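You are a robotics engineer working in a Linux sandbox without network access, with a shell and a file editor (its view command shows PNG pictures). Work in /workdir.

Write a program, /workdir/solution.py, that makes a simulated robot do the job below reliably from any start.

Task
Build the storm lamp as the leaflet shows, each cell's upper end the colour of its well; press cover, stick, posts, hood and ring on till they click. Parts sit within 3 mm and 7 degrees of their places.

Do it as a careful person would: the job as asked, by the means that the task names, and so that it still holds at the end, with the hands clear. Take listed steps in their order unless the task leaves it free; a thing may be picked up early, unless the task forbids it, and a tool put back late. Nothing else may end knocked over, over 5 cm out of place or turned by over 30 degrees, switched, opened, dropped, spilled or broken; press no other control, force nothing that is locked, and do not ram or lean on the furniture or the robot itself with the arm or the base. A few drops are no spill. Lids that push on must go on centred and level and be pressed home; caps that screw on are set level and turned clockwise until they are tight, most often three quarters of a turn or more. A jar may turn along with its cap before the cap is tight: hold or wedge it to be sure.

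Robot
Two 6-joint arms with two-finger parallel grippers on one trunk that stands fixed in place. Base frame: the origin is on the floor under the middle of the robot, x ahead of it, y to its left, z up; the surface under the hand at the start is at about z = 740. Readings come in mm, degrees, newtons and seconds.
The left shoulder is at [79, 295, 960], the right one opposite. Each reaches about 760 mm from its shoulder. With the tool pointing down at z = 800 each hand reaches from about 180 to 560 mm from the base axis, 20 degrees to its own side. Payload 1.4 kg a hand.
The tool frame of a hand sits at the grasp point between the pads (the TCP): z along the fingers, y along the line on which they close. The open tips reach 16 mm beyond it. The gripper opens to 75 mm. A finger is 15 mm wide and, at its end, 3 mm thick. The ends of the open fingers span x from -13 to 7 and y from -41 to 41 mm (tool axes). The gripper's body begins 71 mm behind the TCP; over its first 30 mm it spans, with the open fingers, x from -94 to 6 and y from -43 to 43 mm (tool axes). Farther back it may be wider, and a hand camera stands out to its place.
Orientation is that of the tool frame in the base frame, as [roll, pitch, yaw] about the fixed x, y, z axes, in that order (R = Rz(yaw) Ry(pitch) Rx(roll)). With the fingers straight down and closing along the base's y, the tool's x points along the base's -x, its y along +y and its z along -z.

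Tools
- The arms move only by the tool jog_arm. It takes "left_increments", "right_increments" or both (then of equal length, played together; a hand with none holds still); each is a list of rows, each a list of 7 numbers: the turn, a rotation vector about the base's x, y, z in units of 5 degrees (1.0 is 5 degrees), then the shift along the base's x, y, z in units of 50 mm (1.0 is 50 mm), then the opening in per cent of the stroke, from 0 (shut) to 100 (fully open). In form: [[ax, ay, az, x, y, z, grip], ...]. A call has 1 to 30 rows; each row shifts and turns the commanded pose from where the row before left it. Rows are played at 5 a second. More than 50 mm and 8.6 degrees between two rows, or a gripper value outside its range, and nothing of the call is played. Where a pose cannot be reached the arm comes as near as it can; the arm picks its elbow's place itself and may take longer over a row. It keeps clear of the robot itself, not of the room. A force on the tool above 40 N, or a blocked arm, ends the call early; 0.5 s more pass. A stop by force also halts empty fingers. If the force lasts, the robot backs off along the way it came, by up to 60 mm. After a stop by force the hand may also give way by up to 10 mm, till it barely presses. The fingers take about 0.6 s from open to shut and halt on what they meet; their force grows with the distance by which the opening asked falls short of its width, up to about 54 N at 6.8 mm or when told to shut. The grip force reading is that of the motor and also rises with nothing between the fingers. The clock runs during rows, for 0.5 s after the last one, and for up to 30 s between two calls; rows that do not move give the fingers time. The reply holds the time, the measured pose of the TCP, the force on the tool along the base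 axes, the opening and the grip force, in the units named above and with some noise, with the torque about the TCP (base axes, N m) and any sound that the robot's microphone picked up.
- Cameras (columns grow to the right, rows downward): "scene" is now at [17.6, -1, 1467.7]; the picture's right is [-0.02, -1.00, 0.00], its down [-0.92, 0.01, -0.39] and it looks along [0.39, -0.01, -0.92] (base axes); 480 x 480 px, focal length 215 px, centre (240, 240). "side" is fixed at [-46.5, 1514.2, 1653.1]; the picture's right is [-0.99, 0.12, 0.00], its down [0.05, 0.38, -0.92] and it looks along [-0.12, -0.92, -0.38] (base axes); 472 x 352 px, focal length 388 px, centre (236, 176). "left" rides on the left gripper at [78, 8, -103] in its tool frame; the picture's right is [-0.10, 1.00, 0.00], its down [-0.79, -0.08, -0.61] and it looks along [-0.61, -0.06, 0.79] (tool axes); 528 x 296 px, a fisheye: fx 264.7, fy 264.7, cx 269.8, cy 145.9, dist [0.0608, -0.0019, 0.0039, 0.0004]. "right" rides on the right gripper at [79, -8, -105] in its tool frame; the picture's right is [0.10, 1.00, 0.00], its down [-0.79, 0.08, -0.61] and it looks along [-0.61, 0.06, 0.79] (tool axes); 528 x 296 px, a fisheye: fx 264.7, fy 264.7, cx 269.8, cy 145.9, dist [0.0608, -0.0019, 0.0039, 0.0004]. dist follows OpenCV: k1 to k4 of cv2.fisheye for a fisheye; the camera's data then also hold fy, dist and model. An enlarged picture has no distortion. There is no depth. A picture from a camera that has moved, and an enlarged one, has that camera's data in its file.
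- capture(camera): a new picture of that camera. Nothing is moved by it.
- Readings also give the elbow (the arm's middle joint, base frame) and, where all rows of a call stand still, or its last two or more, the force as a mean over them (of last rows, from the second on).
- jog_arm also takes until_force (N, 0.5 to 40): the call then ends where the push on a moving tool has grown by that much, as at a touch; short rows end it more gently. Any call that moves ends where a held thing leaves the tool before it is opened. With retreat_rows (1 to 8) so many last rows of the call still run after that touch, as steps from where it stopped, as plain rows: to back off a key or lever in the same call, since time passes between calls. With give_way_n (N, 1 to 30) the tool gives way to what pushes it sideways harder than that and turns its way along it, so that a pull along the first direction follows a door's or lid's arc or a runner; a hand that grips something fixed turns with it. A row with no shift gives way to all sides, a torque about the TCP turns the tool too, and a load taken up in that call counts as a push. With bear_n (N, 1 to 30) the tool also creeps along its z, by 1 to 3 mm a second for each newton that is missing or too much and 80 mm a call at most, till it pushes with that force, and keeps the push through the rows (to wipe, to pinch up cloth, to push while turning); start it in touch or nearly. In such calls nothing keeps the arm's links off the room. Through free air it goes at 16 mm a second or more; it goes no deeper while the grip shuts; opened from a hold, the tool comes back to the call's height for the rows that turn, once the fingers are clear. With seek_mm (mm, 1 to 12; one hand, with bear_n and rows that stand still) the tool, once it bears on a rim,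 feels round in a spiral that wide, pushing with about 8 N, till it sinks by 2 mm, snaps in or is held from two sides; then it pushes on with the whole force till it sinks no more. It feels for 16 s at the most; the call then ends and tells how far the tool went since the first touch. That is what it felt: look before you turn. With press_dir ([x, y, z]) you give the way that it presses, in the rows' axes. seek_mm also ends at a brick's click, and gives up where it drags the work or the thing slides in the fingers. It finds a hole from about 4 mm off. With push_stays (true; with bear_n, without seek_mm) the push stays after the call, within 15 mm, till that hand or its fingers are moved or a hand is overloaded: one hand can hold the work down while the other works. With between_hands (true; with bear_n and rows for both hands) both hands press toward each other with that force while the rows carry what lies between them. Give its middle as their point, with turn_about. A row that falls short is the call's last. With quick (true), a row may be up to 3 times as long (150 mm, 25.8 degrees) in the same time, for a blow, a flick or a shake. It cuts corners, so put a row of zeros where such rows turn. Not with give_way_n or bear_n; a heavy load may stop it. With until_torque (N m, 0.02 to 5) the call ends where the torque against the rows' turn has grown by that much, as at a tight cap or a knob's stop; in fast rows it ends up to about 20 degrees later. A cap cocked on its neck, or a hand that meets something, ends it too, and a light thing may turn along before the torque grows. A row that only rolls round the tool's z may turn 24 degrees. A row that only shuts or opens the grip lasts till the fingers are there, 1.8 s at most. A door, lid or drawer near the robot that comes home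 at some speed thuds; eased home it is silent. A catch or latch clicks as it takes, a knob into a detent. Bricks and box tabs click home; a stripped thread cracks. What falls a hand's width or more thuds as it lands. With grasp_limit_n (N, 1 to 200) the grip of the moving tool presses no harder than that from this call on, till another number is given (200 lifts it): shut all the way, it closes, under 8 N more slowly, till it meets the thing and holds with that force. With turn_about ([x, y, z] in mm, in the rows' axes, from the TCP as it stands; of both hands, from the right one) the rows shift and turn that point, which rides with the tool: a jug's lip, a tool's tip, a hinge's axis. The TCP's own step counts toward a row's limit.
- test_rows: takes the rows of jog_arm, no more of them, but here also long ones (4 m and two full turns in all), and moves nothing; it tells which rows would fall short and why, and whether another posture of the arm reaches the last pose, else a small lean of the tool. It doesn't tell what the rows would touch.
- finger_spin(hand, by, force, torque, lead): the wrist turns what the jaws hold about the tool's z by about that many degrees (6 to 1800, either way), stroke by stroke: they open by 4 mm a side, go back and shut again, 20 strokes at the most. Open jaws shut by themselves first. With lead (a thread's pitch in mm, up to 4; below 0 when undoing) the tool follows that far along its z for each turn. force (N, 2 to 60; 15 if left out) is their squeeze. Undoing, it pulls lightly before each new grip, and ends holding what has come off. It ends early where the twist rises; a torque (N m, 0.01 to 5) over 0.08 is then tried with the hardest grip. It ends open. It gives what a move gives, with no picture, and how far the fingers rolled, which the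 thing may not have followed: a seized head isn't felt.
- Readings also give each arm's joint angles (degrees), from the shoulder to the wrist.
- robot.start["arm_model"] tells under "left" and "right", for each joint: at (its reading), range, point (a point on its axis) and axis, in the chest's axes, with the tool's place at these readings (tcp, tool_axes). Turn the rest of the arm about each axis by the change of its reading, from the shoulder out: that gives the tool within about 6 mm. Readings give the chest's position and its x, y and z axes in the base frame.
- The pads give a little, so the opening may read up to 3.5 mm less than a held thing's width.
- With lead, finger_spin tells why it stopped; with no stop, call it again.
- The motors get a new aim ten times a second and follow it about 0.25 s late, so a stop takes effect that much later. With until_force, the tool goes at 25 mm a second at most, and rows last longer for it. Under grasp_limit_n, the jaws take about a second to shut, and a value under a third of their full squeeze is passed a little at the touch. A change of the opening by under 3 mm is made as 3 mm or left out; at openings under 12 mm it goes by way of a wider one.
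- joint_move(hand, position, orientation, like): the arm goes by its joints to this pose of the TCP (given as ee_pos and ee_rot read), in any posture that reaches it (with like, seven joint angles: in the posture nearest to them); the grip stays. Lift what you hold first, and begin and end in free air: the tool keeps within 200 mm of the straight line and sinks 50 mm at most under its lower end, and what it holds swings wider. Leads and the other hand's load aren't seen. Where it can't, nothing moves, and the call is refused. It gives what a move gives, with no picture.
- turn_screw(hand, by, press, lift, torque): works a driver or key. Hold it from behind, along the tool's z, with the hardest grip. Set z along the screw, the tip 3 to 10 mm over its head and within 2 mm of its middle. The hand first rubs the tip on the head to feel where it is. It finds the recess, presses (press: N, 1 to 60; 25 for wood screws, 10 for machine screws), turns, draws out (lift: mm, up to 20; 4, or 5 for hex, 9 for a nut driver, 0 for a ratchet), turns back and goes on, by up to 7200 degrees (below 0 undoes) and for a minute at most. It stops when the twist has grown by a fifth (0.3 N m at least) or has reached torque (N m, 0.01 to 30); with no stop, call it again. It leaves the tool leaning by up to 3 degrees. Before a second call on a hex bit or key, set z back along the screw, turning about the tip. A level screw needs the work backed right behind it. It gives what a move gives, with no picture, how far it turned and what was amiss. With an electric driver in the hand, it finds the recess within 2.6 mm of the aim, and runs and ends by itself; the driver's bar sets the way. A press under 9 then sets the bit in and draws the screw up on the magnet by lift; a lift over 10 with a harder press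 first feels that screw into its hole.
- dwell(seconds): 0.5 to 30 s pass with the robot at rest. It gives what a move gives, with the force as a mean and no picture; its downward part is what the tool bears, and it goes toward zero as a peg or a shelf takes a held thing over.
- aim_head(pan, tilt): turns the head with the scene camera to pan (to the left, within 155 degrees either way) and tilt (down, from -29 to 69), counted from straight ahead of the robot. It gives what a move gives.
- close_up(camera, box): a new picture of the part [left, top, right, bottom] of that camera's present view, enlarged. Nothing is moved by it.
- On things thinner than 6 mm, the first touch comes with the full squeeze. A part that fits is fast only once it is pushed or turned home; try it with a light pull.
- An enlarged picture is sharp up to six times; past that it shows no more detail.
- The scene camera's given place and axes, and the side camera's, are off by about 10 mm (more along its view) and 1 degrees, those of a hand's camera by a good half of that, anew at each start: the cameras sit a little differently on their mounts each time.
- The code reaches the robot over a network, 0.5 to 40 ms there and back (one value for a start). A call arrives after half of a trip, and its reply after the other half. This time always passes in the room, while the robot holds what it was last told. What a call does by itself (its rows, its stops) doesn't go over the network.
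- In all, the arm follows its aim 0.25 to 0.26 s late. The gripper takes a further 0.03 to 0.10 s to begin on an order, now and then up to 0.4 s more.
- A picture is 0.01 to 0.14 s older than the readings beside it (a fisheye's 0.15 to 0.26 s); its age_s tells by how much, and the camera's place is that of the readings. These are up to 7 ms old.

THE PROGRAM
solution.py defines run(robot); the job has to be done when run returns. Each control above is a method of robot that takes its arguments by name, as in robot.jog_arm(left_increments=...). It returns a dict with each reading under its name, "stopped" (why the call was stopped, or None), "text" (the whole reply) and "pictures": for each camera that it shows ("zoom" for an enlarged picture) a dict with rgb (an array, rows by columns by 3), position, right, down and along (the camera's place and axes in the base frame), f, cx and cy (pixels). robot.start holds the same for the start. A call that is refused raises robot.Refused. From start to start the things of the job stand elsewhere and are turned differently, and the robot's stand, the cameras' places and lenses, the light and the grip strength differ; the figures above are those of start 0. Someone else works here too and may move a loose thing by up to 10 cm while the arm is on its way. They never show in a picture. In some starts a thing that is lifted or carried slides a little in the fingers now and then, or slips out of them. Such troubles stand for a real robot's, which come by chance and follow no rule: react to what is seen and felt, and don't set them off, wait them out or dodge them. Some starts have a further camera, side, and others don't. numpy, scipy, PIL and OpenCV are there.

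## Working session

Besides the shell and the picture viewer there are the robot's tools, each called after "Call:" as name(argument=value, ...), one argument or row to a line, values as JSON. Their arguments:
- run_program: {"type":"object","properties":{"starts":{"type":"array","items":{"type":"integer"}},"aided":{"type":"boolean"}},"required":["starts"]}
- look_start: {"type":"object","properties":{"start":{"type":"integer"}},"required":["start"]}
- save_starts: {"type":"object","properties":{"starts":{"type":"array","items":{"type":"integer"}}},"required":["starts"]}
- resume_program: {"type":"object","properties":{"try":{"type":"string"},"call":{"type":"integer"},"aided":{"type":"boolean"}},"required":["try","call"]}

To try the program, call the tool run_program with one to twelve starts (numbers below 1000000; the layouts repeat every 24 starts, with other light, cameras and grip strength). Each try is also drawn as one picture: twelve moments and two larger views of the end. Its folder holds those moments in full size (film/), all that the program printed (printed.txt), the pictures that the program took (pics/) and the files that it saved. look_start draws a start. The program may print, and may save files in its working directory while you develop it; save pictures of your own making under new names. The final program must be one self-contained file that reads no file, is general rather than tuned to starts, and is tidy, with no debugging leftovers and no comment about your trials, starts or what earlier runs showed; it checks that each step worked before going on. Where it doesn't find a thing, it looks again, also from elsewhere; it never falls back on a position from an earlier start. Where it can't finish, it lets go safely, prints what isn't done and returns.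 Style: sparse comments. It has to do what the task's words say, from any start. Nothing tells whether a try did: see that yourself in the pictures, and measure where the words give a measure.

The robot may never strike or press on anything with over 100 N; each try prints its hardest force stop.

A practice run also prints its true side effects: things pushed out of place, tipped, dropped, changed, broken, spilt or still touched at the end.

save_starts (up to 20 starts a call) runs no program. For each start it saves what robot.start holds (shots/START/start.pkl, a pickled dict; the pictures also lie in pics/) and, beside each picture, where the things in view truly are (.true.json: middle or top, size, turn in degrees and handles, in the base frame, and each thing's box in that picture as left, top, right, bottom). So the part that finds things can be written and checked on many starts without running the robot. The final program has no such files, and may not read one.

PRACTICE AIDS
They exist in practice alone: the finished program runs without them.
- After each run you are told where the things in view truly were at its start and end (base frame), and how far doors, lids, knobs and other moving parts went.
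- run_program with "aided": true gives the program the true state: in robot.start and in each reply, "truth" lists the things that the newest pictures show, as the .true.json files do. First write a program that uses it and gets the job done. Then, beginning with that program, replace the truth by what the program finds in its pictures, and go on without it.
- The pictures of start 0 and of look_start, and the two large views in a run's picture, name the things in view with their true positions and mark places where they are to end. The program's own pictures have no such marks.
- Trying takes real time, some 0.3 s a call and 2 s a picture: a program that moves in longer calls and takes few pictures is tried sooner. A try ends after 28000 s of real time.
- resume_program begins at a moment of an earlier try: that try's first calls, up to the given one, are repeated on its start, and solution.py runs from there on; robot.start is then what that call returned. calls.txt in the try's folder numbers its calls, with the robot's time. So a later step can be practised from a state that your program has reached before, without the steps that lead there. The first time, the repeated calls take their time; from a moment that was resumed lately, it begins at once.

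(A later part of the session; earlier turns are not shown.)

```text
2 [290.   2.] |bla 0r10 |bla 1r0 |red 1l10 |red 2l10 |cov 2l10 |cov 1l10 |cov 2l10 |cov 1l10 |cov 1l10 |cov 2l20 |cov 3l10 |cov 3r10 |sti 7l20 |sti 0r10 |sti 0r10 |sti 1l10 |sti 1r10 |sti 0l10 |sti 1l10 |sti 0r10 |ref 1r0 |glo 5r20 |pos 1l10 |pos 2l10 |pos 3r10 |pos 3l10 |pos 1l10 |pos 6r10 |pos 3l10 |pos 6l20 |pos 1l20 |pos 3l2
3 [ 277. -161.] |bla 0r10 |bla 0r10 |red 1l20 |red 1l10 |cov 0r10 |sti 6r40 |sti 1r10 |sti 0r10 |sti 1r10 |sti 2r20 |sti 1r10 |sti 1r20 |sti 1r10 |ref 0r10 |glo 2r30 |pos 2r10 |pos 4r20 |pos 5r0 |pos 3r10 |pos 4r0 |pos 6r0 |pos 5r20 |pos 5r20 |pos 2l20 |pos 2r10 |pos 2r10 |pos 3r0 |pos 4l20 |pos 3r10 |pos 4r10 |pos 4r10 |hoo 0r1
5 [502. -60.] |bla 0r20 |bla 0r10 |red 4l40 |red 1r20 |cov 1r20 |sti 6l30 |sti 1r20 |sti 1r20 |sti 2r20 |sti 2r20 |sti 3r20 |sti 4r20 |sti 3r20 |ref 1r20 |glo 6r40 |pos 3r30 |pos 6r30 |pos 5r20 |pos 5r30 |pos 7r40 |pos 6r30 |pos 7r30 |pos 9r30 |pos 7l30 |pos 7l40 |pos 7l40 |pos 7l30 |pos 9l30 |pos 8l30 |pos 8l40 |pos 10l40 |hoo 
4 [299.  -9.] |bla 0r10 |bla 0l0 |red 1r10 |red 0l0 |cov 5l10 |cov 3l10 |sti 6r40 |sti 0l10 |sti 0r10 |sti 0l10 |sti 1l10 |sti 1l10 |sti 0r10 |sti 0l10 |ref 0r10 |glo 4r30 |pos 1r20 |pos inf-0 [the post cannot be brought t] |pos inf-0 [the post cannot be brought t] |pos inf-0 [the post cannot be brought t] [x] [x] [x] [x] |pos 0
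6 [ 390. -110.] |bla 0r10 |bla 0r10 |red 1r10 |red 1r10 |cov 0r10 |cov 1r10 |cov 1r10 |cov 2l20 |sti 6r40 |sti 0r10 |sti 0r10 |sti 1r10 |sti 1r10 |sti 1r10 |sti 1r10 |sti 1r10 |ref 1r20 |glo 0r20 |pos 2r20 |pos 4r20 |pos 3r20 |pos 4r10 |pos 7r10 |pos 8r30 |pos 5r10 |pos 5r20 |pos 2r20 |pos 5r10 |pos 4r10 |pos 4r10 |pos 5r10 |pos
7 [428. -65.] |bla 0r10 |bla 0r10 |red 0r10 |RELAY inf>inf none |red inf-0 [the red cell cannot be broug] |RELAY inf>inf none |red inf-0 [the red cell cannot be broug] |RELAY inf>inf none |red inf-0 [the red cell cannot be broug] [x] [x] [x] [x] [x] |cov 0r10 |cov 4r10 |cov 3r10 |cov 4r10 |cov 5r10 |cov 6r0 |cov 3l20 |sti 3r30 |
8 [349. -56.] |bla 0r10 |bla 0r10 |red 4l30 |red 1l10 |cov 0r10 |cov 1l10 |cov 5l10 |cov 4l10 |cov 6l10 |cov 5l10 |cov 6r10 |cov 2r10 |sti 4l30 |sti 0r10 |sti 1r10 |sti 0r10 |sti 1l10 |sti 0l10 |sti 1r10 |sti 1r10 |ref 0r10 |glo 0r20 |pos 1l10 |pos 4r20 |pos 3l20 |pos 5l10 |pos 5r20 |pos 3l20 |pos 7l20 |pos 4r10 |pos 1l20 |pos 7
9 [311.  -8.] |bla 0r10 |bla 5r30 |RELAY inf>inf none |red inf-0 [the red cell cannot be broug] |RELAY inf>inf none |red inf-0 [the red cell cannot be broug] |RELAY inf>inf none |red inf-0 [the red cell cannot be broug] [x] [x] [x] [x] [x] |red 2l10 |cov 1r10 |cov 1r10 |cov 2r10 |cov 2r10 |cov 2r10 |cov 2r0 |cov 2l10 |cov 2l20 |
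11 [359. -52.] |bla 0r10 |bla 0l10 |red 0l10 |red 2l10 |cov 0r10 |cov 1r10 |cov 2l20 |sti 4l30 |sti 0r10 |sti 1l10 |sti 0r10 |sti 1l10 |sti 1l10 |sti 1r10 |sti 1r10 |ref 7r30 |glo 0r10 |pos 1l20 |pos inf-0 [the post cannot be brought t] |pos inf-0 [the post cannot be brought t] |pos inf-0 [the post cannot be brought t] [x] [x] [
13 [403. -92.] |bla 0r10 |bla 0r10 |red 2l30 |red 3l30 |cov 0r10 |cov 1r10 |sti 3l30 |sti 0r10 |sti 0r10 |sti 1r10 |sti 1r10 |sti 1r10 |sti 0r10 |sti 1r10 |ref 0r10 |glo 0r20 |pos 2r20 |pos 4r10 |pos 4r10 |pos 6r20 |pos 5r0 |pos 4r10 |pos 6r10 |pos 7r10 |pos 2l20 |pos 2l20 |pos 3r10 |pos 4r10 |pos 4r10 |pos 7r0 |pos 7r20 |pos 6r
15 [368. -66.] |bla 0r10 |bla 0r10 |red 0l20 |red 2l10 |cov 0r10 |cov 1r10 |cov 1r10 |sti 3l20 |sti 0r10 |sti 0r10 |sti 0r10 |sti 1r10 |sti 1r10 |sti 1r10 |sti 1r10 |ref 7r30 |glo 0r10 |pos 2r20 |pos 3r20 |pos 4r10 |pos 6r20 |pos 5r10 |pos 5l30 |pos inf-0 [the post cannot be brought t] |pos inf-0 [the post cannot be brought t] |
17 [543. -42.] |bla 1r30 |bla 1r30 |red 5r50 |red 2l30 |cov 5r30 |sti 8l40 |sti 4r30 |sti 4r30 |sti 5r30 |sti 5r30 |sti 5r30 |sti 6r30 |sti 6r30 |ref 2r30 |glo 3r40 |pos 8r40 |pos inf-0 [the post cannot be brought t] |pos inf-0 [the post cannot be brought t] |pos inf-0 [the post cannot be brought t] [x] [x] [x] [x] |pos 6l30 |po
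19 [449. -57.] |bla 0r10 |bla 0r10 |red 3l20 |red 1r20 |cov 2r10 |cov 4r10 |cov 4l20 |sti 8l40 |sti 0r10 |sti 0r10 |sti 1r10 |sti 0r10 |sti 1r10 |sti 2r20 |sti 1r10 |ref 0r10 |glo 10r30 |pos 2r20 |pos inf-0 [the post cannot be brought t] |pos 19l50 |pos 3r20 |pos 16r20 |pos inf-0 [the post cannot be brought t] |pos inf-0 [the po
21 [319.  -6.] |bla 0r10 |bla 1l10 |red 2l10 |red 1l20 |cov 2r10 |cov 1l10 |cov 2r10 |cov 2r10 |cov 2r0 |cov 2r20 |cov 2l20 |sti 7l20 |sti 0r10 |sti 0l10 |sti 1r10 |sti 1l10 |sti 1l10 |sti 1r10 |sti 1r10 |ref 2r20 |glo 5r20 |pos 1r20 |pos 6r10 |pos 7r20 |pos 9r10 |pos 10r20 |pos 7r10 |pos 6r10 |pos 8r10 |pos 0l10 |pos 6l10 |pos 
23 [535. -53.] |bla 0r20 |bla 0r20 |red 2r30 |red 2l30 |cov 4r20 |sti 8l40 |sti 4r30 |sti 4r30 |sti 4r30 |sti 4r30 |sti 4r30 |sti 6r30 |sti 5r30 |ref 2r30 |glo 3r40 |pos 7r40 |pos inf-0 [the post cannot be brought t] |pos inf-0 [the post cannot be brought t] |pos inf-0 [the post cannot be brought t] [x] [x] [x] [x] |pos 6l30 |po
10 [422. -94.] |bla 0r10 |bla 0r10 |red 1r20 |red 1r20 |cov 1r10 |cov 2r10 |cov 2r10 |cov 3r10 |cov 2r10 |cov 3r10 |sti 4l30 |sti 1r10 |sti 1r10 |sti 0r10 |sti 1r10 |sti 1r20 |sti 2r10 |sti 1r20 |ref 3r30 |glo 0r20 |pos 2r20 |pos 5r0 |pos 4r10 |pos 7r30 |pos 4r0 |pos 5r20 |pos 6r30 |pos 6r20 |pos 2l20 |pos 2r10 |pos 4r20 |pos 9r
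12 [435. -48.] |bla 0r10 |bla 0r10 |red 0r10 |red 1l10 |cov 0r10 |cov 3r10 |cov 3r10 |cov 5r20 |sti 8l40 |sti 0r10 |sti 1r10 |sti 0r10 |sti 1r10 |sti 1r10 |sti 2r10 |sti 1r10 |ref 1r10 |glo 9r30 |pos 3r20 |pos 8l30 |pos inf-0 [the post cannot be brought t] |pos inf-0 [the post cannot be brought t] |pos inf-0 [the post cannot be 
14 [490. -60.] |bla 0r20 |bla 0r10 |red 1r20 |red 0r10 |cov 1r20 |sti 4l30 |sti 1r20 |sti 1r20 |sti 3r20 |sti 2r20 |sti 1r20 |sti 4r20 |sti 2r20 |ref 1r20 |glo 2r30 |pos 4r30 |pos 5r30 |pos 5r30 |pos 4r20 |pos 6r30 |pos 5r30 |pos 5r30 |pos 5r20 |pos 5l30 |pos 7r30 |pos inf-0 [the post cannot be brought t] |pos inf-0 [the post ca
16 [ 384. -112.] |bla 0r10 |bla 0r10 |red 4r40 |red 2l20 |cov 1r10 |cov 1r10 |cov 1r10 |cov 2r10 |cov 1r10 |cov 3r20 |cov 3l20 |sti 6r40 |sti 0r10 |sti 0r10 |sti 1r10 |sti 1r10 |sti 1r10 |sti 1r10 |sti 1r10 |ref 1r0 |glo 5r40 |pos 2r20 |pos 3r20 |pos 4r10 |pos 4r20 |pos 5r10 |pos 6r10 |pos 9r10 |pos 11r10 |pos 2r20 |pos 6r10 |po
18 [292.  17.] |bla 0r10 |bla 1l10 |RELAY inf>inf none |red inf-0 [the red cell cannot be broug] |RELAY inf>inf none |red inf-0 [the red cell cannot be broug] |RELAY inf>inf none |red inf-0 [the red cell cannot be broug] [x] [x] [x] [x] [x] |red 2l10 |cov 2r10 |cov 2r10 |cov 2r10 |cov 2r10 |cov 2r0 |cov 3r20 |sti 4l10 |sti 0r10 
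20 [414. -39.] |bla 0r10 |bla 0r10 |RELAY inf>inf none |red inf-0 [the red cell cannot be broug] |RELAY inf>inf none |red inf-0 [the red cell cannot be broug] |RELAY inf>inf none |red inf-0 [the red cell cannot be broug] [x] [x] [x] [x] [x] |red 1r10 |cov 0r10 |cov 3r10 |cov 4r10 |cov 3r10 |cov 3r10 |cov 6l10 |cov 11l30 |cov 16l
22 [377.   7.] |bla 0r10 |bla 1l10 |red 2l10 |red 3l10 |cov 4r0 |sti 8l20 |sti 0l10 |sti 1r10 |sti 0l10 |sti 1l10 |sti 1l10 |sti 1l10 |sti 0r10 |ref 0r10 |glo 1r20 |pos 1r20 |pos 10r20 |pos 8r20 |pos 10r20 |pos 11r20 |pos 11r20 |pos 11r20 |pos 11r20 |pos 1l20 |pos inf-0 [the post cannot be brought t] |pos inf-0 [the post cannot 
```

```bash
cd /workdir && ls && wc -l src/*.py
```

```text
__pycache__
cal.pkl
cal1.py
cal2.py
d1.py
d2.py
d3.py
d4.py
d5.py
dev0.py
dev1.py
dev2.py
devlib.py
ed.py
f1.py
f2.py
f3.py
fit0.py
g1.py
g2.py
g3.py
g4.py
g5.py
g6.py
g7.py
g8.py
geo.py
id1.py
id2.py
kin.py
lay.py
lib.py
log.txt
mock.py
mont.py
pics
plot.py
r1.py
runs
shots
solution.py
src
start0
survey.pkl
t1.py
t2.py
t3.py
t4.py
t5.py
   99 src/a_math.py
  127 src/b_shape.py
  125 src/c_parts.py
  206 src/d_vision.py
   82 src/e_world.py
  247 src/f_arm.py
  198 src/g_room.py
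  142 src/h_eyes.py
  220 src/i_find.py
  172 src/j_job.py
  292 src/k_lamp.py
 1910 total
```

```bash
cd /workdir && cat src/a_math.py src/b_shape.py src/c_parts.py
```

```text
import functools
import itertools

import cv2
import numpy as np
from scipy.spatial import ConvexHull
from scipy.spatial.transform import Rotation

TABLE = 740.0
UP = np.array([0.0, 0.0, 1.0])


class Trouble(Exception):
    """A step did not work."""


class Astray(Trouble):
    """A part is not where it should be."""

    def __init__(self, part):
        super().__init__("the %s is not where it should be" % part.kind)
        self.part = part


# ---------------------------------------------------------------- poses

def turn(vector):
    return cv2.Rodrigues(np.radians(np.asarray(vector, float)))[0]


def turn_of(R):
    return np.degrees(Rotation.from_matrix(R[:3, :3]).as_rotvec())


def pose(R=None, p=None):
    T = np.eye(4)
    if R is not None:
        T[:3, :3] = R
    if p is not None:
        T[:3, 3] = p
    return T


def at(x=0, y=0, z=0, yaw=0):
    return pose(turn([0, 0, yaw]), [x, y, z])


def inv(T):
    return pose(T[:3, :3].T, -T[:3, :3].T @ T[:3, 3])


def apply(T, points):
    return np.asarray(points, float) @ T[:3, :3].T + T[:3, 3]


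def nudge(T, d):
    return T @ pose(turn(d[3:]), d[:3])


def gap(A, B):
    """The nudge that takes pose A to pose B."""
    D = inv(A) @ B
    return np.r_[D[:3, 3], turn_of(D)]


def norm(v):
    return float(np.linalg.norm(v))


def unit(v):
    return v / (np.linalg.norm(v, axis=-1, keepdims=True) + 1e-12)


def wrap(angle, period=360):
    return (angle + period / 2) % period - period / 2


def yaw_of(T):
    return np.degrees(np.arctan2(T[1, 0], T[0, 0]))


def tilt_of(T):
    return np.degrees(np.arccos(np.clip(T[2, 2], -1, 1)))


def swing(a, b):
    """The shortest rotation that takes direction a to direction b."""
    a, b = unit(np.asarray(a, float)), unit(np.asarray(b, float))
    axis = np.cross(a, b)
    return turn(unit(axis) * np.degrees(np.arctan2(norm(axis), a @ b)))


def hand_axes(yaw, lean=0):
    """Fingers down, camera looking along yaw, the tips leaning that way by lean."""
    return turn([0, 0, yaw]) @ turn([0, -lean, 0]) @ np.diag([-1.0, 1.0, -1.0])


def step(x):
    return 0.5 + 0.5 * np.tanh(x)


# ---------------------------------------------------------------- shapes

STUFF = {"-": 0, "Y": 1, "K": 2, "R": 3, "B": 4, "W": 5}


class Shape:
    """Turned solids (x, y, outline), convex blocks (colour, corners) and a hoop.

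    An outline runs r, z, colour, r, z, ...: Yellow, blacK, Red, Blue, White or
    any (-), with a dot after the colour where the next corner shows no edge.
    A plain shape shows only its silhouette.
    """

    def __init__(self, turned=(), blocks=(), hoop=None, plain=False):
        self.hoop, self.plain = hoop, plain
        cones, stuff, self.rims, self.lines, self.blocks = [], [], [], [], []
        for x, y, outline in turned:
            r, z, colours = outline[0::3], outline[1::3], outline[2::3]
            first, last = len(cones), len(cones) + len(colours) - 1
            for i, colour in enumerate(colours):
                cones.append((x, y, r[i], z[i], r[i + 1], z[i + 1]))
                stuff.append(STUFF[colour[0]])
            for i in range(len(r)):
                if r[i] > 0 and not (i and colours[i - 1].endswith(".")):
                    self.rims.append((x, y, r[i], z[i], max(first, first + i - 1), min(last, first + i)))
        self.cones = np.array(cones, float).reshape(-1, 6)
        reach = [(x + s * r, y + s * r, z) for x, y, *ends in cones
                 for r, z in (ends[:2], ends[2:]) for s in (-1, 1)]
        for colour, corners in blocks:
            corners = np.array(corners, float)
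            planes = np.unique(ConvexHull(corners).equations.round(4), axis=0)
            touch = np.abs(corners @ planes[:, :3].T + planes[:, 3]) < 0.03
            for i, j in itertools.combinations(range(len(corners)), 2):
                faces = np.flatnonzero(touch[i] & touch[j]) + len(stuff)
                if len(faces) > 1:
                    self.lines.append((corners[i], corners[j], faces[0], faces[1]))
            self.blocks.append((planes, len(stuff)))
            stuff += [STUFF[colour]] * len(planes)
            reach += list(corners)
        if hoop:
            height, radius, _ = hoop
            a = np.arange(96) * np.pi / 48
            self.beads = np.c_[radius * np.cos(a), 0 * a, height + radius * np.sin(a)]
            stuff.append(STUFF["K"])
            reach += list(self.beads)
        self.stuff = np.array(stuff + [0])
        low, high = np.min(reach, axis=0), np.max(reach, axis=0)
        self.middle, self.size = (low + high) / 2, norm(high - low) / 2
        self.radius = max(high[:2] - low[:2]) / 2

    def outline(self, eye, spacing):
        """Points on all edges and contours: place, tangent, the faces on both sides."""
        rows = []

        def add(points, tangents, a, b):
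            rows.append(np.column_stack([points, np.broadcast_to(tangents, points.shape),
                                         np.full(len(points), a), np.full(len(points), b)]))

        def line(A, B, a, b):
            n = max(1, round(norm(B - A) / spacing))
            add(A + (np.arange(n)[:, None] + 0.5) / n * (B - A), unit(B - A), a, b)

        for x, y, r, z, a, b in self.rims:
            n = max(8, int(2 * np.pi * r / spacing))
            t = (np.arange(n) + 0.5) * 2 * np.pi / n
            add(np.c_[x + r * np.cos(t), y + r * np.sin(t), np.full(n, z)],
                np.c_[-np.sin(t), np.cos(t), 0 * t], a, b)
        for face, (x, y, r0, z0, r1, z1) in enumerate(self.cones):
            if z1 - z0 < 2.5:
                continue
            k = (r0 + (r1 - r0) / (z1 - z0) * (eye[2] - z0)) / (np.hypot(eye[0] - x, eye[1] - y) + 1e-6)
            if abs(k) < 1:
                for t in np.arctan2(eye[1] - y, eye[0] - x) + np.array([1, -1]) * np.arccos(k):
                    c, s = np.cos(t), np.sin(t)
                    line(np.array([x + r0 * c, y + r0 * s, z0]), np.array([x + r1 * c, y + r1 * s, z1]), face, face)
        for A, B, a, b in self.lines:
            line(A, B, a, b)
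        if self.hoop:
            height, radius, wire = self.hoop
            beads = self.beads[::max(1, round(spacing * 48 / np.pi / radius))]
            along = unit(np.cross(beads - height * UP, [0, 1, 0]))
            for s in (-wire, wire):
                add(beads + s * unit(np.cross(along, beads - eye)), along, len(self.stuff) - 2, len(self.stuff) - 2)
        rows = np.vstack(rows)
        return rows[:, :3], rows[:, 3:6], rows[:, 6:].astype(int)

    def cast(self, eye, rays):
        """Depth and face of the first hit of each ray."""
        depth, face = np.full(len(rays), np.inf), np.full(len(rays), -1)
        near = np.linalg.norm(np.cross(rays, self.middle - eye), axis=1) < self.size + 4
        if not near.any():
            return depth, face
        rays = rays[near]
        hits = np.full((len(rays), len(self.stuff)), np.inf)
        dx, dy, dz = rays[:, :1], rays[:, 1:2], rays[:, 2:]
        x, y, r0, z0, r1, z1 = self.cones.T
        x, y, z = eye[0] - x, eye[1] - y, eye[2] - z0
        flat = z1 == z0
        height = np.where(flat, 1, z1 - z0)
        slope = (r1 - r0) / height
        with np.errstate(all="ignore"):
            t = -z / dz
            r = np.hypot(x + t * dx, y + t * dy)
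            first = np.where(flat & (t > 0) & (r >= np.minimum(r0, r1)) & (r <= np.maximum(r0, r1)), t, np.inf)
            r = r0 + slope * z
            a, b = dx * dx + dy * dy - (slope * dz) ** 2, x * dx + y * dy - r * slope * dz
            root = np.sqrt(b * b - a * (x * x + y * y - r * r))
            for t in ((root - b) / a, (-root - b) / a):
                s = (z + t * dz) / height
                first = np.where(~flat & (t > 0) & (s >= 0) & (s <= 1) & (t < first), t, first)
            hits[:, :len(self.cones)] = first
            for planes, start in self.blocks:
                rate = rays @ planes[:, :3].T + 1e-12
                t = -(planes[:, :3] @ eye + planes[:, 3]) / rate
                enter = np.where(rate < 0, t, -np.inf)
                t_in = enter.max(1)
                ok = np.flatnonzero((t_in < np.where(rate > 0, t, np.inf).min(1)) & (t_in > 0))
                hits[ok, start + enter.argmax(1)[ok]] = t_in[ok]
            if self.hoop:
                b = rays @ (self.beads - eye).T
                inside = b * b - ((self.beads - eye) ** 2).sum(1) + self.hoop[2] ** 2
                hits[:, -2] = np.where(inside > 0, b - np.sqrt(inside), np.inf).min(1)
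        depth[near] = hits.min(1)
        face[near] = np.where(np.isfinite(depth[near]), hits.argmin(1), -1)
        return depth, face


# ---------------------------------------------------------------- the parts (mm, z from the foot)

POST_X, WELL_XY = 39.5, 18.5
WELLS = [(WELL_XY, WELL_XY), (-WELL_XY, WELL_XY), (-WELL_XY, -WELL_XY), (WELL_XY, -WELL_XY)]
# The board's holes: x, y, radius and the height of the floor.
HOLES = ([(x, y, 14, 5) for x in (-100, -35) for y in (-40, 40)]
         + [(35, -40, 5.5, 9), (35, 40, 5.5, 9), (100, -40, 5.5, 9), (100, 40, 8.5, 6)])


def box(xs, ys, zs):
    return list(itertools.product(xs, ys, zs))


KEY = "K", box((-7.5, 7.5), (-43, -47.5), (12, 30)) + box((-4, 4), (-43, -47.5), (34,))
ARROW = "K", [(x, y, z) for x, y in ((0, -44), (6, -34), (-6, -34)) for z in (39, 40.1)]


def base_shape(colours):
    body = (0, 0, "Y", 46, 0, "Y", 46, 25.6, "Y", 42.8, 25.6, "Y", 42.8, 32.1, "Y", 41.4, 33.7, "Y", 0, 33.7)
    rims = [(x, y, (16, 33.75, colour, 13.6, 33.75, "-", 0, 33.75)) for (x, y), colour in zip(WELLS, colours)]
    return Shape([(0, 0, body)] + rims, [KEY])


def cell_shape(top):
    foot, low, high, dot = ("K", 9, 39, 3.6) if top == "R" else ("R", 11, 41, 6.1)
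    return Shape([(0, 0, (0, 0, foot, 12, 0, foot, 13, 1, foot, 13, low, "B", 13, high, top,
                          13, 49, top, 12, 50, top, dot, 50, "W", 0, 50))])


def cover_shape():
    body = (0, 0, "Y", 46, 0, "Y", 46, 39, "Y", 45, 40, "Y", 32.6, 40, "Y", 32.6, 47, "Y", 30.8, 47, "Y", 29.6, 46,
            "Y", 29.6, 40, "Y", 11.9, 40, "K", 11.9, 60, "K", 6.6, 60, "K", 5.1, 58.5, "K.", 5.1, 45)
    socket = (6.4, 40, "K", 6.4, 50, "K", 4.5, 50, "K", 3.4, 48.8, "K.", 3.4, 40)
    return Shape([(0, 0, body), (POST_X, 0, socket), (-POST_X, 0, socket)], [ARROW])


def stick_shape():
    bands = [v for i in range(4) for v in ("-", 8, 30 + 9 * i, "Y", 8, 34.2 + 9 * i)]
    return Shape([(0, 0, (0, 0, "-", 4, 0, "-", 5, 1, "-", 5, 12, "-", 8, 12, *bands, "-", 8, 68, "W", 6, 70, "W", 0, 70))])


def hood_shape():
    body = (0, 0, "Y", 48, 0, "Y", 48, 5, "Y", 47, 6, "Y", 31, 6, "Y", 19, 16.2, "Y", 19, 32, "Y",
            6.6, 32, "Y", 5.1, 30.5, "-.", 5.1, 20)
    eye = (7.45, 6.05, "K", 3.4, 6.05, "-", 0, 6.05)
    return Shape([(0, 0, body), (POST_X, 0, eye), (-POST_X, 0, eye)])


def board_shape():
    holes = [(x, y, (r, 18.05, "-", 0, 18.05)) for x, y, r, _ in HOLES]
    return Shape(holes, [("Y", box((-130, 130), (-70, 70), (0, 18)))])


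@functools.lru_cache
def hand_shape(width, whole):
    """The fingers in the tool's frame; whole, also the rest of the gripper."""
    cuts = ((14, 7, -4.7, 3), (-5, 4.5, -24.4, 7.3), (-42, 6, -55.4, 20.5), (-58, 6, -90, 25))[:4 if whole else 3]
    half = width / 2 - 0.4
    blocks = [("K", [corner for z, near, far, thick in pair
                     for corner in box((near, far), (s * (half + (16 - z) / 20), s * (half + thick)), (z,))])
              for s in (1, -1) for pair in zip(cuts, cuts[1:])]
    if whole:
        return Shape([(-44, 0, (0, -200, "K", 30, -200, "K", 30, -101))],
                     blocks + [("K", box((-94, 6), (-45, 45), (-101, -66)))])
    shape = Shape([], blocks, plain=True)
    shape.lines = [line for line in shape.lines if line[0][2] != line[1][2] or line[0][2] > 0]
    return shape


SHAPES = {
    "robot": Shape([], [("-", box((-250, 153), (-400, 400), (830, 895)))]),
    "board": board_shape(),
    "base": base_shape("RKRK"),
    "cover": cover_shape(),
    "hood": hood_shape(),
    "stick": stick_shape(),
    "red cell": cell_shape("R"),
    "black cell": cell_shape("K"),
    "reflector": Shape([(0, 0, (0, 0, "-", 24.5, 0, "-", 25.4, 3, "-", 15.9, 14, "-", 15.9, 26, "-",
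                                12.5, 26, "-.", 12.5, 0))]),
    "globe": Shape([(0, 0, (26.5, 1, "-", 28.9, 1, "-", 28.9, 88.6, "W", 26.5, 88.6, "-.", 26.5, 1))]),
    "post": Shape([(0, 0, (0, 0, "-", 3.3, 0, "-", 3.3, 9, "-", 5, 9, "-", 5, 89, "-", 3.3, 89, "-",
                           3.3, 97, "-", 2.3, 98, "W", 0, 98))]),
    "ring": Shape([(0, 0, (0, 0, "K", 4, 0, "K", 5, 1, "K", 5, 12, "K", 10, 12, "K", 10, 24, "K", 0, 24))],
                  hoop=(42, 20, 3)),
}

CELLS = ("red cell", "black cell")
COUNTS = {"board": 1, "base": 1, "cover": 1, "hood": 1, "globe": 1, "reflector": 1, "ring": 1, "red cell": 2, "black cell": 2}
MARKS = {"base": (Shape([], [KEY]), 90), "cover": (Shape([], [ARROW]), 180)}

# How each part rests on its side, with its middle over the origin.
LYING = {kind: pose(turn([tilt, 0, 0]), height * UP) @ pose(p=-SHAPES[kind].middle) for kind, tilt, height in (
    ("red cell", 90, 13), ("black cell", 90, 13), ("stick", 90, 8), ("post", 90, 5), ("globe", 90, 28.5), ("ring", 100.6, 8.4))}

# Rough bulk for keeping clear: x, y, half length, half width, radius, from z, to z.
BULK = {
    "board": [(0, 0, 129, 69, 1, 0, 18)],
    "base": [(0, 0, 0, 0, 46, 0, 33.4)],
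    "cover": [(0, 0, 0, 0, 46, 0, 40), (0, 0, 0, 0, 12, 40, 60), (0, 0, 0, 0, 32.6, 40, 42),
              (POST_X, 0, 0, 0, 6.5, 40, 50), (-POST_X, 0, 0, 0, 6.5, 40, 50)],
    "hood": [(0, 0, 0, 0, 48, 0, 6), (0, 0, 0, 0, 19, 6, 32)],
    "stick": [(0, 0, 0, 0, 8, 0, 70)],
    "red cell": [(0, 0, 0, 0, 13, 0, 50)],
    "black cell": [(0, 0, 0, 0, 13, 0, 50)],
    "reflector": [(0, 0, 0, 0, 25, 0, 8), (0, 0, 0, 0, 16, 8, 26)],
    "globe": [(0, 0, 0, 0, 28.5, 0, 89)],
    "post": [(0, 0, 0, 0, 5, 0, 98)],
    "ring": [(0, 0, 0, 0, 10, 0, 24), (0, 0, 20, 0, 3, 24, 65)],
}

# Width at the grip, height of the fingertips on the part, squeeze (N).
GRIPS = {"cover": (24, 44, 200), "hood": (38, 18, 200), "stick": (16, 50, 200),
         "red cell": (26, 35, 200), "black cell": (26, 35, 200), "reflector": (31.5, 16, 20), "globe": (57, 72, 20),
         "post": (10, 80, 200), "ring": (46, 35, 200)}

# What takes each part and the height of its seat on that. Then heights over the seat: where
# the part enters, where it comes to rest unpressed, and from where it comes straight down.
SEATS = {"red cell": ("base", 6, 27.7, 0, 45), "black cell": ("base", 6, 27.7, 0, 45), "cover": ("base", 25.7, 8, 2.5, 46),
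         "stick": ("cover", 49, 11, 7.5, 28), "reflector": ("cover", 40, 20, 0, 94), "globe": ("cover", 40.5, 6.5, 0, 95),
         "post": ("cover", 41, 9, 4, 28), "hood": ("cover", 130.3, 8.7, 4.5, 24), "ring": ("hood", 20, 12, 8, 28)}
CLICKS = ("cover", "stick", "post", "hood", "ring")
KEYED = ("base", "cover", "hood", "ring")
```

```bash
cd /workdir && cat src/d_vision.py src/e_world.py
```

```text
# ---------------------------------------------------------------- pictures

class Picture:
    """A picture with its lens. Poses here are in the camera's frame."""

    def __init__(self, data):
        self.rgb, self.f, self.dist = data["rgb"], data["f"], data.get("dist")
        self.centre = np.array([data["cx"], data["cy"]]) - 0.5
        self.limit = np.array(self.rgb.shape[1::-1]) - 1
        axes = np.array([data["right"], data["down"], data["along"]]).T
        self.read = pose(Rotation.from_matrix(axes).as_matrix(), data["position"])
        smooth = cv2.GaussianBlur(self.rgb.astype(np.float32), (0, 0), 0.7)
        r, g, b = cv2.split(smooth)
        top = smooth.max(2)
        v = top + 15
        green = cv2.GaussianBlur((g - (r + b) / 2) / v, (0, 0), 0.7)
        self.tone = np.dstack([16 * np.sqrt(smooth + 8), 150 * green])
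        red = step(((r - g) / v - 0.2) / 0.1) * step((0.16 - (g - b) / v) / 0.08)
        yellow = step((r - 0.92 * g) / v / 0.07) * step(((g - b) / v - 0.17) / 0.15)
        black = step((0.3 - (top - smooth.min(2)) / v) / 0.12) * step((140 - top) / 70) * step((0.06 - green) / 0.045)
        blue = step(((b - r) / v - 0.12) / 0.12)
        white = step((smooth.min(2) - 150) / 70)
        self.kinds = np.dstack([0 * r, yellow, black, red, blue, white])
        self.maps = {}

    def pixel(self, P):
        if self.dist is None:
            return self.centre + self.f * P[..., :2] / np.maximum(P[..., 2:], 1e-3)
        r = np.hypot(P[..., 0], P[..., 1]) + 1e-9
        t = np.arctan2(r, P[..., 2])
        return self.centre + (self.f * t * np.polyval([*self.dist[::-1], 1], t * t) / r)[..., None] * P[..., :2]

    def ray(self, u):
        d = (np.asarray(u, float) - self.centre) / self.f
        if self.dist is None:
            return unit(np.concatenate([d, np.ones_like(d[..., :1])], -1))
        r = np.linalg.norm(d, axis=-1, keepdims=True) + 1e-9
        t = r
        for _ in range(6):
            t = r / np.polyval([*self.dist[::-1], 1], t * t)
        return np.concatenate([d / r * np.sin(t), np.cos(t)], -1)

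    def shows(self, u, margin=2):
        return ((u >= margin) & (u <= self.limit - margin)).all(-1)

    def edge_map(self, direction, one, other):
        """At half size: how well each place suits an edge from one colour to another."""
        if not self.maps:
            half = cv2.resize(self.tone, None, fx=0.5, fy=0.5, interpolation=cv2.INTER_AREA)
            self.maps["slopes"] = cv2.Sobel(half, -1, 1, 0) / 8, cv2.Sobel(half, -1, 0, 1) / 8
            self.maps["kinds"] = self.kinds[::2, ::2]
        key = direction, one, other
        if key not in self.maps:
            c, s = np.float32(np.cos(direction * np.pi / 8)), np.float32(np.sin(direction * np.pi / 8))
            if direction % 8 not in self.maps:
                gx, gy = self.maps["slopes"]
                g = np.linalg.norm(gx * c + gy * s, axis=2) - np.linalg.norm(gy * c - gx * s, axis=2)
                g = np.maximum(g - 0.3, 0)
                self.maps[direction % 8] = g / (g + 4)
            shift = round(1.6 * s), round(1.6 * c)
            sides = [np.roll(self.maps["kinds"][..., k], (sign * shift[0], sign * shift[1]), (0, 1))
                     for sign in (1, -1) for k in (one, other)]
            self.maps[key] = cv2.GaussianBlur(self.maps[direction % 8] * suits(*sides, one == other, one == 0), (0, 0), 0.9)
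        return self.maps[key]


def suits(a_before, b_before, a_after, b_after, same, unknown):
    """How well the colours on both sides agree with an edge from a to b."""
    crease = np.where(unknown, 0.6, 0.2 + 0.45 * np.minimum(a_before, a_after))
    border = 0.1 + 0.9 * step(3 * (a_before - b_before - a_after + b_after) - 0.1)
    return np.where(same, crease, border).astype(np.float32)


class Edges:
    """The edges of a shape that a picture should show when the shape is at T."""

    def __init__(self, pic, shape, T, others=(), spacing=6):
        eye = inv(T)[:3, 3]
        mm = norm(shape.middle - eye) / pic.f
        P, along, faces = shape.outline(eye, spacing * mm)
        u = pic.pixel(apply(T, P))
        ok = pic.shows(u) & (apply(T, P)[:, 2] > 20)
        self.share = ok.mean()
        P, along, faces, u = P[ok], along[ok], faces[ok], u[ok]
        side = unit(np.cross(P - eye, along)) * min(0.3, mm)
        rays = unit(np.vstack([P - side, P + side]) - eye)
        depth, face = shape.cast(eye, rays)
        stuff = shape.stuff[face]
        free = face[:len(P)] != face[len(P):]
        for other, S in others:
            D = inv(S) @ T
            d, f = other.cast(apply(D, eye), rays @ D[:3, :3].T)
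            front = d < depth - 0.2
            depth[front], face[front], stuff[front] = d[front], -2, other.stuff[f[front]]
        depth, face, stuff = depth.reshape(2, -1), face.reshape(2, -1), stuff.reshape(2, -1)
        own = (face == faces[:, 0]) | (face == faces[:, 1])
        ok = own.any(0) & (face[0] != face[1]) & (own | (depth > np.linalg.norm(P - eye, axis=1) - 2)).all(0)
        if shape.plain:
            ok &= np.isinf(depth).any(0) | (face == -2).any(0)
        self.share *= ok.sum() / max(1, free.sum())
        self.T, self.P, self.u, self.stuff, self.mm = T, P[ok], u[ok], stuff[:, ok], mm
        self.contour = (own[0].astype(int) - own[1])[ok]
        t = unit(pic.pixel(apply(T, self.P + 0.1 * along[ok])) - self.u)
        n = np.c_[-t[:, 1], t[:, 0]]
        self.n = n * np.sign(((pic.pixel(apply(T, self.P + side[ok])) - self.u) * n).sum(1))[:, None]
        self.pic = pic

    def rates(self):
        """Pixels across each edge for each of the six nudges."""
        moved = [self.pic.pixel(apply(nudge(self.T, 0.01 * e), self.P)) for e in np.eye(6)]
        return np.stack([((u - self.u) * self.n).sum(1) * 100 for u in moved], 1)

    def across(self, image, offsets, aside=0):
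        q = self.u + aside * self.n[:, ::-1] * [1, -1]
        q = (q[:, None] + offsets[None, :, None] * self.n[:, None]).astype(np.float32)
        return cv2.remap(image, q[..., 0], q[..., 1], cv2.INTER_LINEAR, borderMode=cv2.BORDER_REPLICATE)

    def steps(self, reach, most):
        """The clearest steps of colour across each edge: offset in pixels and worth."""
        s = np.arange(-reach - 3, reach + 3.01, 0.5)
        tone = sum(self.across(self.pic.tone, s, aside) for aside in (-1.5, 0, 1.5)) / 3
        g = np.linalg.norm(tone[:, 2:] - tone[:, :-2], axis=2)
        before, mid, after = g[:, 4:-6], g[:, 5:-5], g[:, 6:-4]
        offset = s[6:-6] + 0.25 * (before - after) / np.minimum(before + after - 2 * mid, -1e-6)
        kinds, rows = self.across(self.pic.kinds, s), np.arange(len(self.u))
        a, b = kinds[rows, :, self.stuff[0]], kinds[rows, :, self.stuff[1]]
        worth = suits(a[:, 1:-11], b[:, 1:-11], a[:, 11:-1], b[:, 11:-1],
                      (self.stuff[0] == self.stuff[1])[:, None], (self.stuff[0] == 0)[:, None])
        sharp = np.maximum(mid - np.minimum(g[:, :-10], g[:, 10:]) - 0.8, 0)
        worth = worth * ((mid > before) & (mid >= after)) * sharp / (sharp + 4)
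        best = np.argsort(-worth, axis=1)[:, :most]
        worth = np.take_along_axis(worth, best, 1)
        return np.where(worth > 0, np.take_along_axis(offset, best, 1), 99), worth

    def slide(self, reach):
        """The score of the edges at each shift, in steps of two pixels."""
        n = int(reach / 2) + 1
        total = np.zeros((2 * n + 1, 2 * n + 1), np.float32)
        bins = np.round(np.arctan2(self.n[:, 1], self.n[:, 0]) * 8 / np.pi).astype(int) % 16
        for (x, y), direction, one, other in zip(np.round((self.u - 0.5) / 2).astype(int), bins, *self.stuff):
            x0, y0 = max(0, x - n), max(0, y - n)
            part = self.pic.edge_map(direction, one, other)[y0:y + n + 1, x0:x + n + 1]
            total[y0 - y + n:, x0 - x + n:][:part.shape[0], :part.shape[1]] += part
        return total / max(len(self.u), 12)


class Sight:
    """A fitted pose, how well it agrees with the picture, and its information matrix."""

    def __init__(self, T, score=0.0, info=None, count=0):
        self.T, self.score, self.count, self.surprise = T, score, count, -1
        self.info = np.zeros((6, 6)) if info is None else info


def settle(edges, prior, spread, starts):
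    """Robust linear fit of the edges from many starts; prior is (nudge, information)."""
    J = edges.rates()
    centre, stiff = prior
    offset, worth = edges.steps(int(np.clip(3 * spread + 2, 3, 30)), 6 if spread > 2 else 3)
    tries = np.random.default_rng(0).multivariate_normal(np.zeros(6), np.linalg.inv(stiff), starts)
    tries *= np.minimum(1, 1.5 * spread / (np.sqrt(((tries @ J.T) ** 2).mean(1)) + 1e-9))[:, None]
    tries[0] = 0
    JJ = (J[:, :, None] * J[:, None, :]).reshape(len(J), 36)
    for width in np.geomspace(max(0.9, spread / 2), 0.8, 9):
        pull = worth * np.exp(-0.5 * ((offset - (tries @ J.T)[..., None]) / width) ** 2)
        pick = pull.argmax(2)
        aim, pull = offset[np.arange(len(J)), pick], pull.max(2)
        weight = pull / width ** 2 / 4
        tries = np.linalg.solve((weight @ JJ).reshape(-1, 6, 6) + stiff,
                                ((weight * aim) @ J + stiff @ centre)[..., None])[..., 0]
    merit = pull.sum(1) / 4 - 0.5 * (((tries - centre) @ stiff) * (tries - centre)).sum(1)
    best = merit.argmax()
    # Blur and glare widen or narrow a contour, so its width says little about depth.
    G = np.c_[J, edges.contour]
    info = G.T @ (pull[best][:, None] * G) / 2 + np.diag([0] * 6 + [8])
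    info = info[:6, :6] - np.outer(info[6, :6], info[6, :6]) / info[6, 6]
    return Sight(nudge(edges.T, tries[best]), pull[best].sum() / max(len(J), 12), info, len(J))


def refine(pic, shape, T, sigma, others=(), spread=4.0, start=None):
    """Fit a shape that is expected at T and lies within a few pixels of start."""
    stiff = sigma if np.ndim(sigma) == 2 else np.diag(1 / np.square(np.asarray(sigma, float)))
    sight = Sight(T if start is None else start)
    for width, starts, spacing in ((spread, 40, 8), (min(spread, 2), 16, 6), (1, 1, 5)):
        edges = Edges(pic, shape, sight.T, others, spacing)
        if len(edges.u) < 8:
            return Sight(T)
        sight = settle(edges, (gap(sight.T, T), stiff), width, starts)
    return sight


def search(pic, shape, guesses, reach, others=(), keep=1):
    """Slide each guessed pose over the picture by up to reach mm; the best few (score, pose)."""
    found = []
    for T in guesses:
        edges = Edges(pic, shape, T, others, 8)
        scores = edges.slide(reach / edges.mm)
        n, middle = len(scores) // 2, apply(T, shape.middle)
        for _ in range(keep):
            y, x = np.unravel_index(scores.argmax(), scores.shape)
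            ray = pic.ray(pic.pixel(middle) + 2 * np.array([x - n, y - n]))
            found.append((float(scores[y, x]), pose(T[:3, :3], T[:3, 3] + ray * norm(middle) - middle)))
            cv2.circle(scores, (int(x), int(y)), 4, -1, -1)
    return sorted(found, key=lambda f: -f[0])[:keep]


# ---------------------------------------------------------------- what is where

def adjoint(T):
    R = T[:3, :3]
    return np.block([[R, np.cross(np.eye(3), T[:3, 3]) @ R * np.pi / 180], [np.zeros((3, 3)), R]])


def variance(sigma):
    return np.diag(np.square(np.asarray(sigma, float)))


class Body:
    """A frame whose pose in its parent (None: the room) is known only roughly."""

    def __init__(self, world, kind, parent, T, sigma):
        self.world, self.kind, self.parent, self.T = world, kind, parent, T
        self.shape, self.rates, self.merit = SHAPES.get(kind), np.eye(6), 0
        self.cols = world.add(self, sigma)

    def correct(self, d):
        self.T = nudge(self.T, d)

    def place(self, frame=None):
        T = self.T if self.parent is None else self.parent.place() @ self.T
        return T if frame is None else inv(frame.place()) @ T

    def jacobian(self, frame=None):
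        J = np.zeros((6, len(self.world.P))) if self.parent is None else adjoint(inv(self.T)) @ self.parent.jacobian()
        J[:, self.cols] += self.rates
        return J if frame is None else J - adjoint(frame.place(self)) @ frame.jacobian()

    def doubt(self, frame=None):
        J = self.jacobian(frame)
        return J @ self.world.P @ J.T

    def level(self):
        """The room's axes in the middle of a part, in that part's frame."""
        return pose(self.place()[:3, :3].T, self.shape.middle)

    def loosen(self, sigma, about=np.eye(4)):
        A = adjoint(about)
        self.world.P[self.cols, self.cols] += A @ variance(sigma) @ A.T

    def put(self, parent, T, sigma, about=np.eye(4)):
        self.parent, self.T = parent, T
        self.world.P[self.cols] = self.world.P[:, self.cols] = 0
        self.loosen(sigma, about)

    def attach(self, parent, change=np.eye(4)):
        J, P = adjoint(inv(change)) @ self.jacobian(parent), self.world.P
        self.T, self.parent = self.place(parent) @ change, parent
        P[self.cols] = J @ P
        P[:, self.cols] = P @ J.T

    def surprise(self, frame, T, info):
        d = gap(self.place(frame), T)
        return d @ np.linalg.solve(np.eye(6) + info @ self.doubt(frame), info @ d)

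    def observe(self, frame, T, info):
        J, P = self.jacobian(frame), self.world.P
        gain = P @ J.T @ np.linalg.solve(np.eye(6) + info @ J @ P @ J.T, info)
        d = gain @ gap(self.place(frame), T)
        P -= gain @ J @ P
        P[:] = (P + P.T) / 2
        for body in self.world.bodies:
            body.correct(d[body.cols])


class World:
    """One Kalman filter over the parts' poses and the errors of arms and cameras."""

    def __init__(self):
        self.bodies, self.P = [], np.zeros((0, 0))

    def add(self, body, sigma):
        n = len(self.P)
        self.P = np.pad(self.P, (0, len(sigma)))
        self.P[n:, n:] = variance(sigma)
        self.bodies.append(body)
        return slice(n, len(self.P))
```

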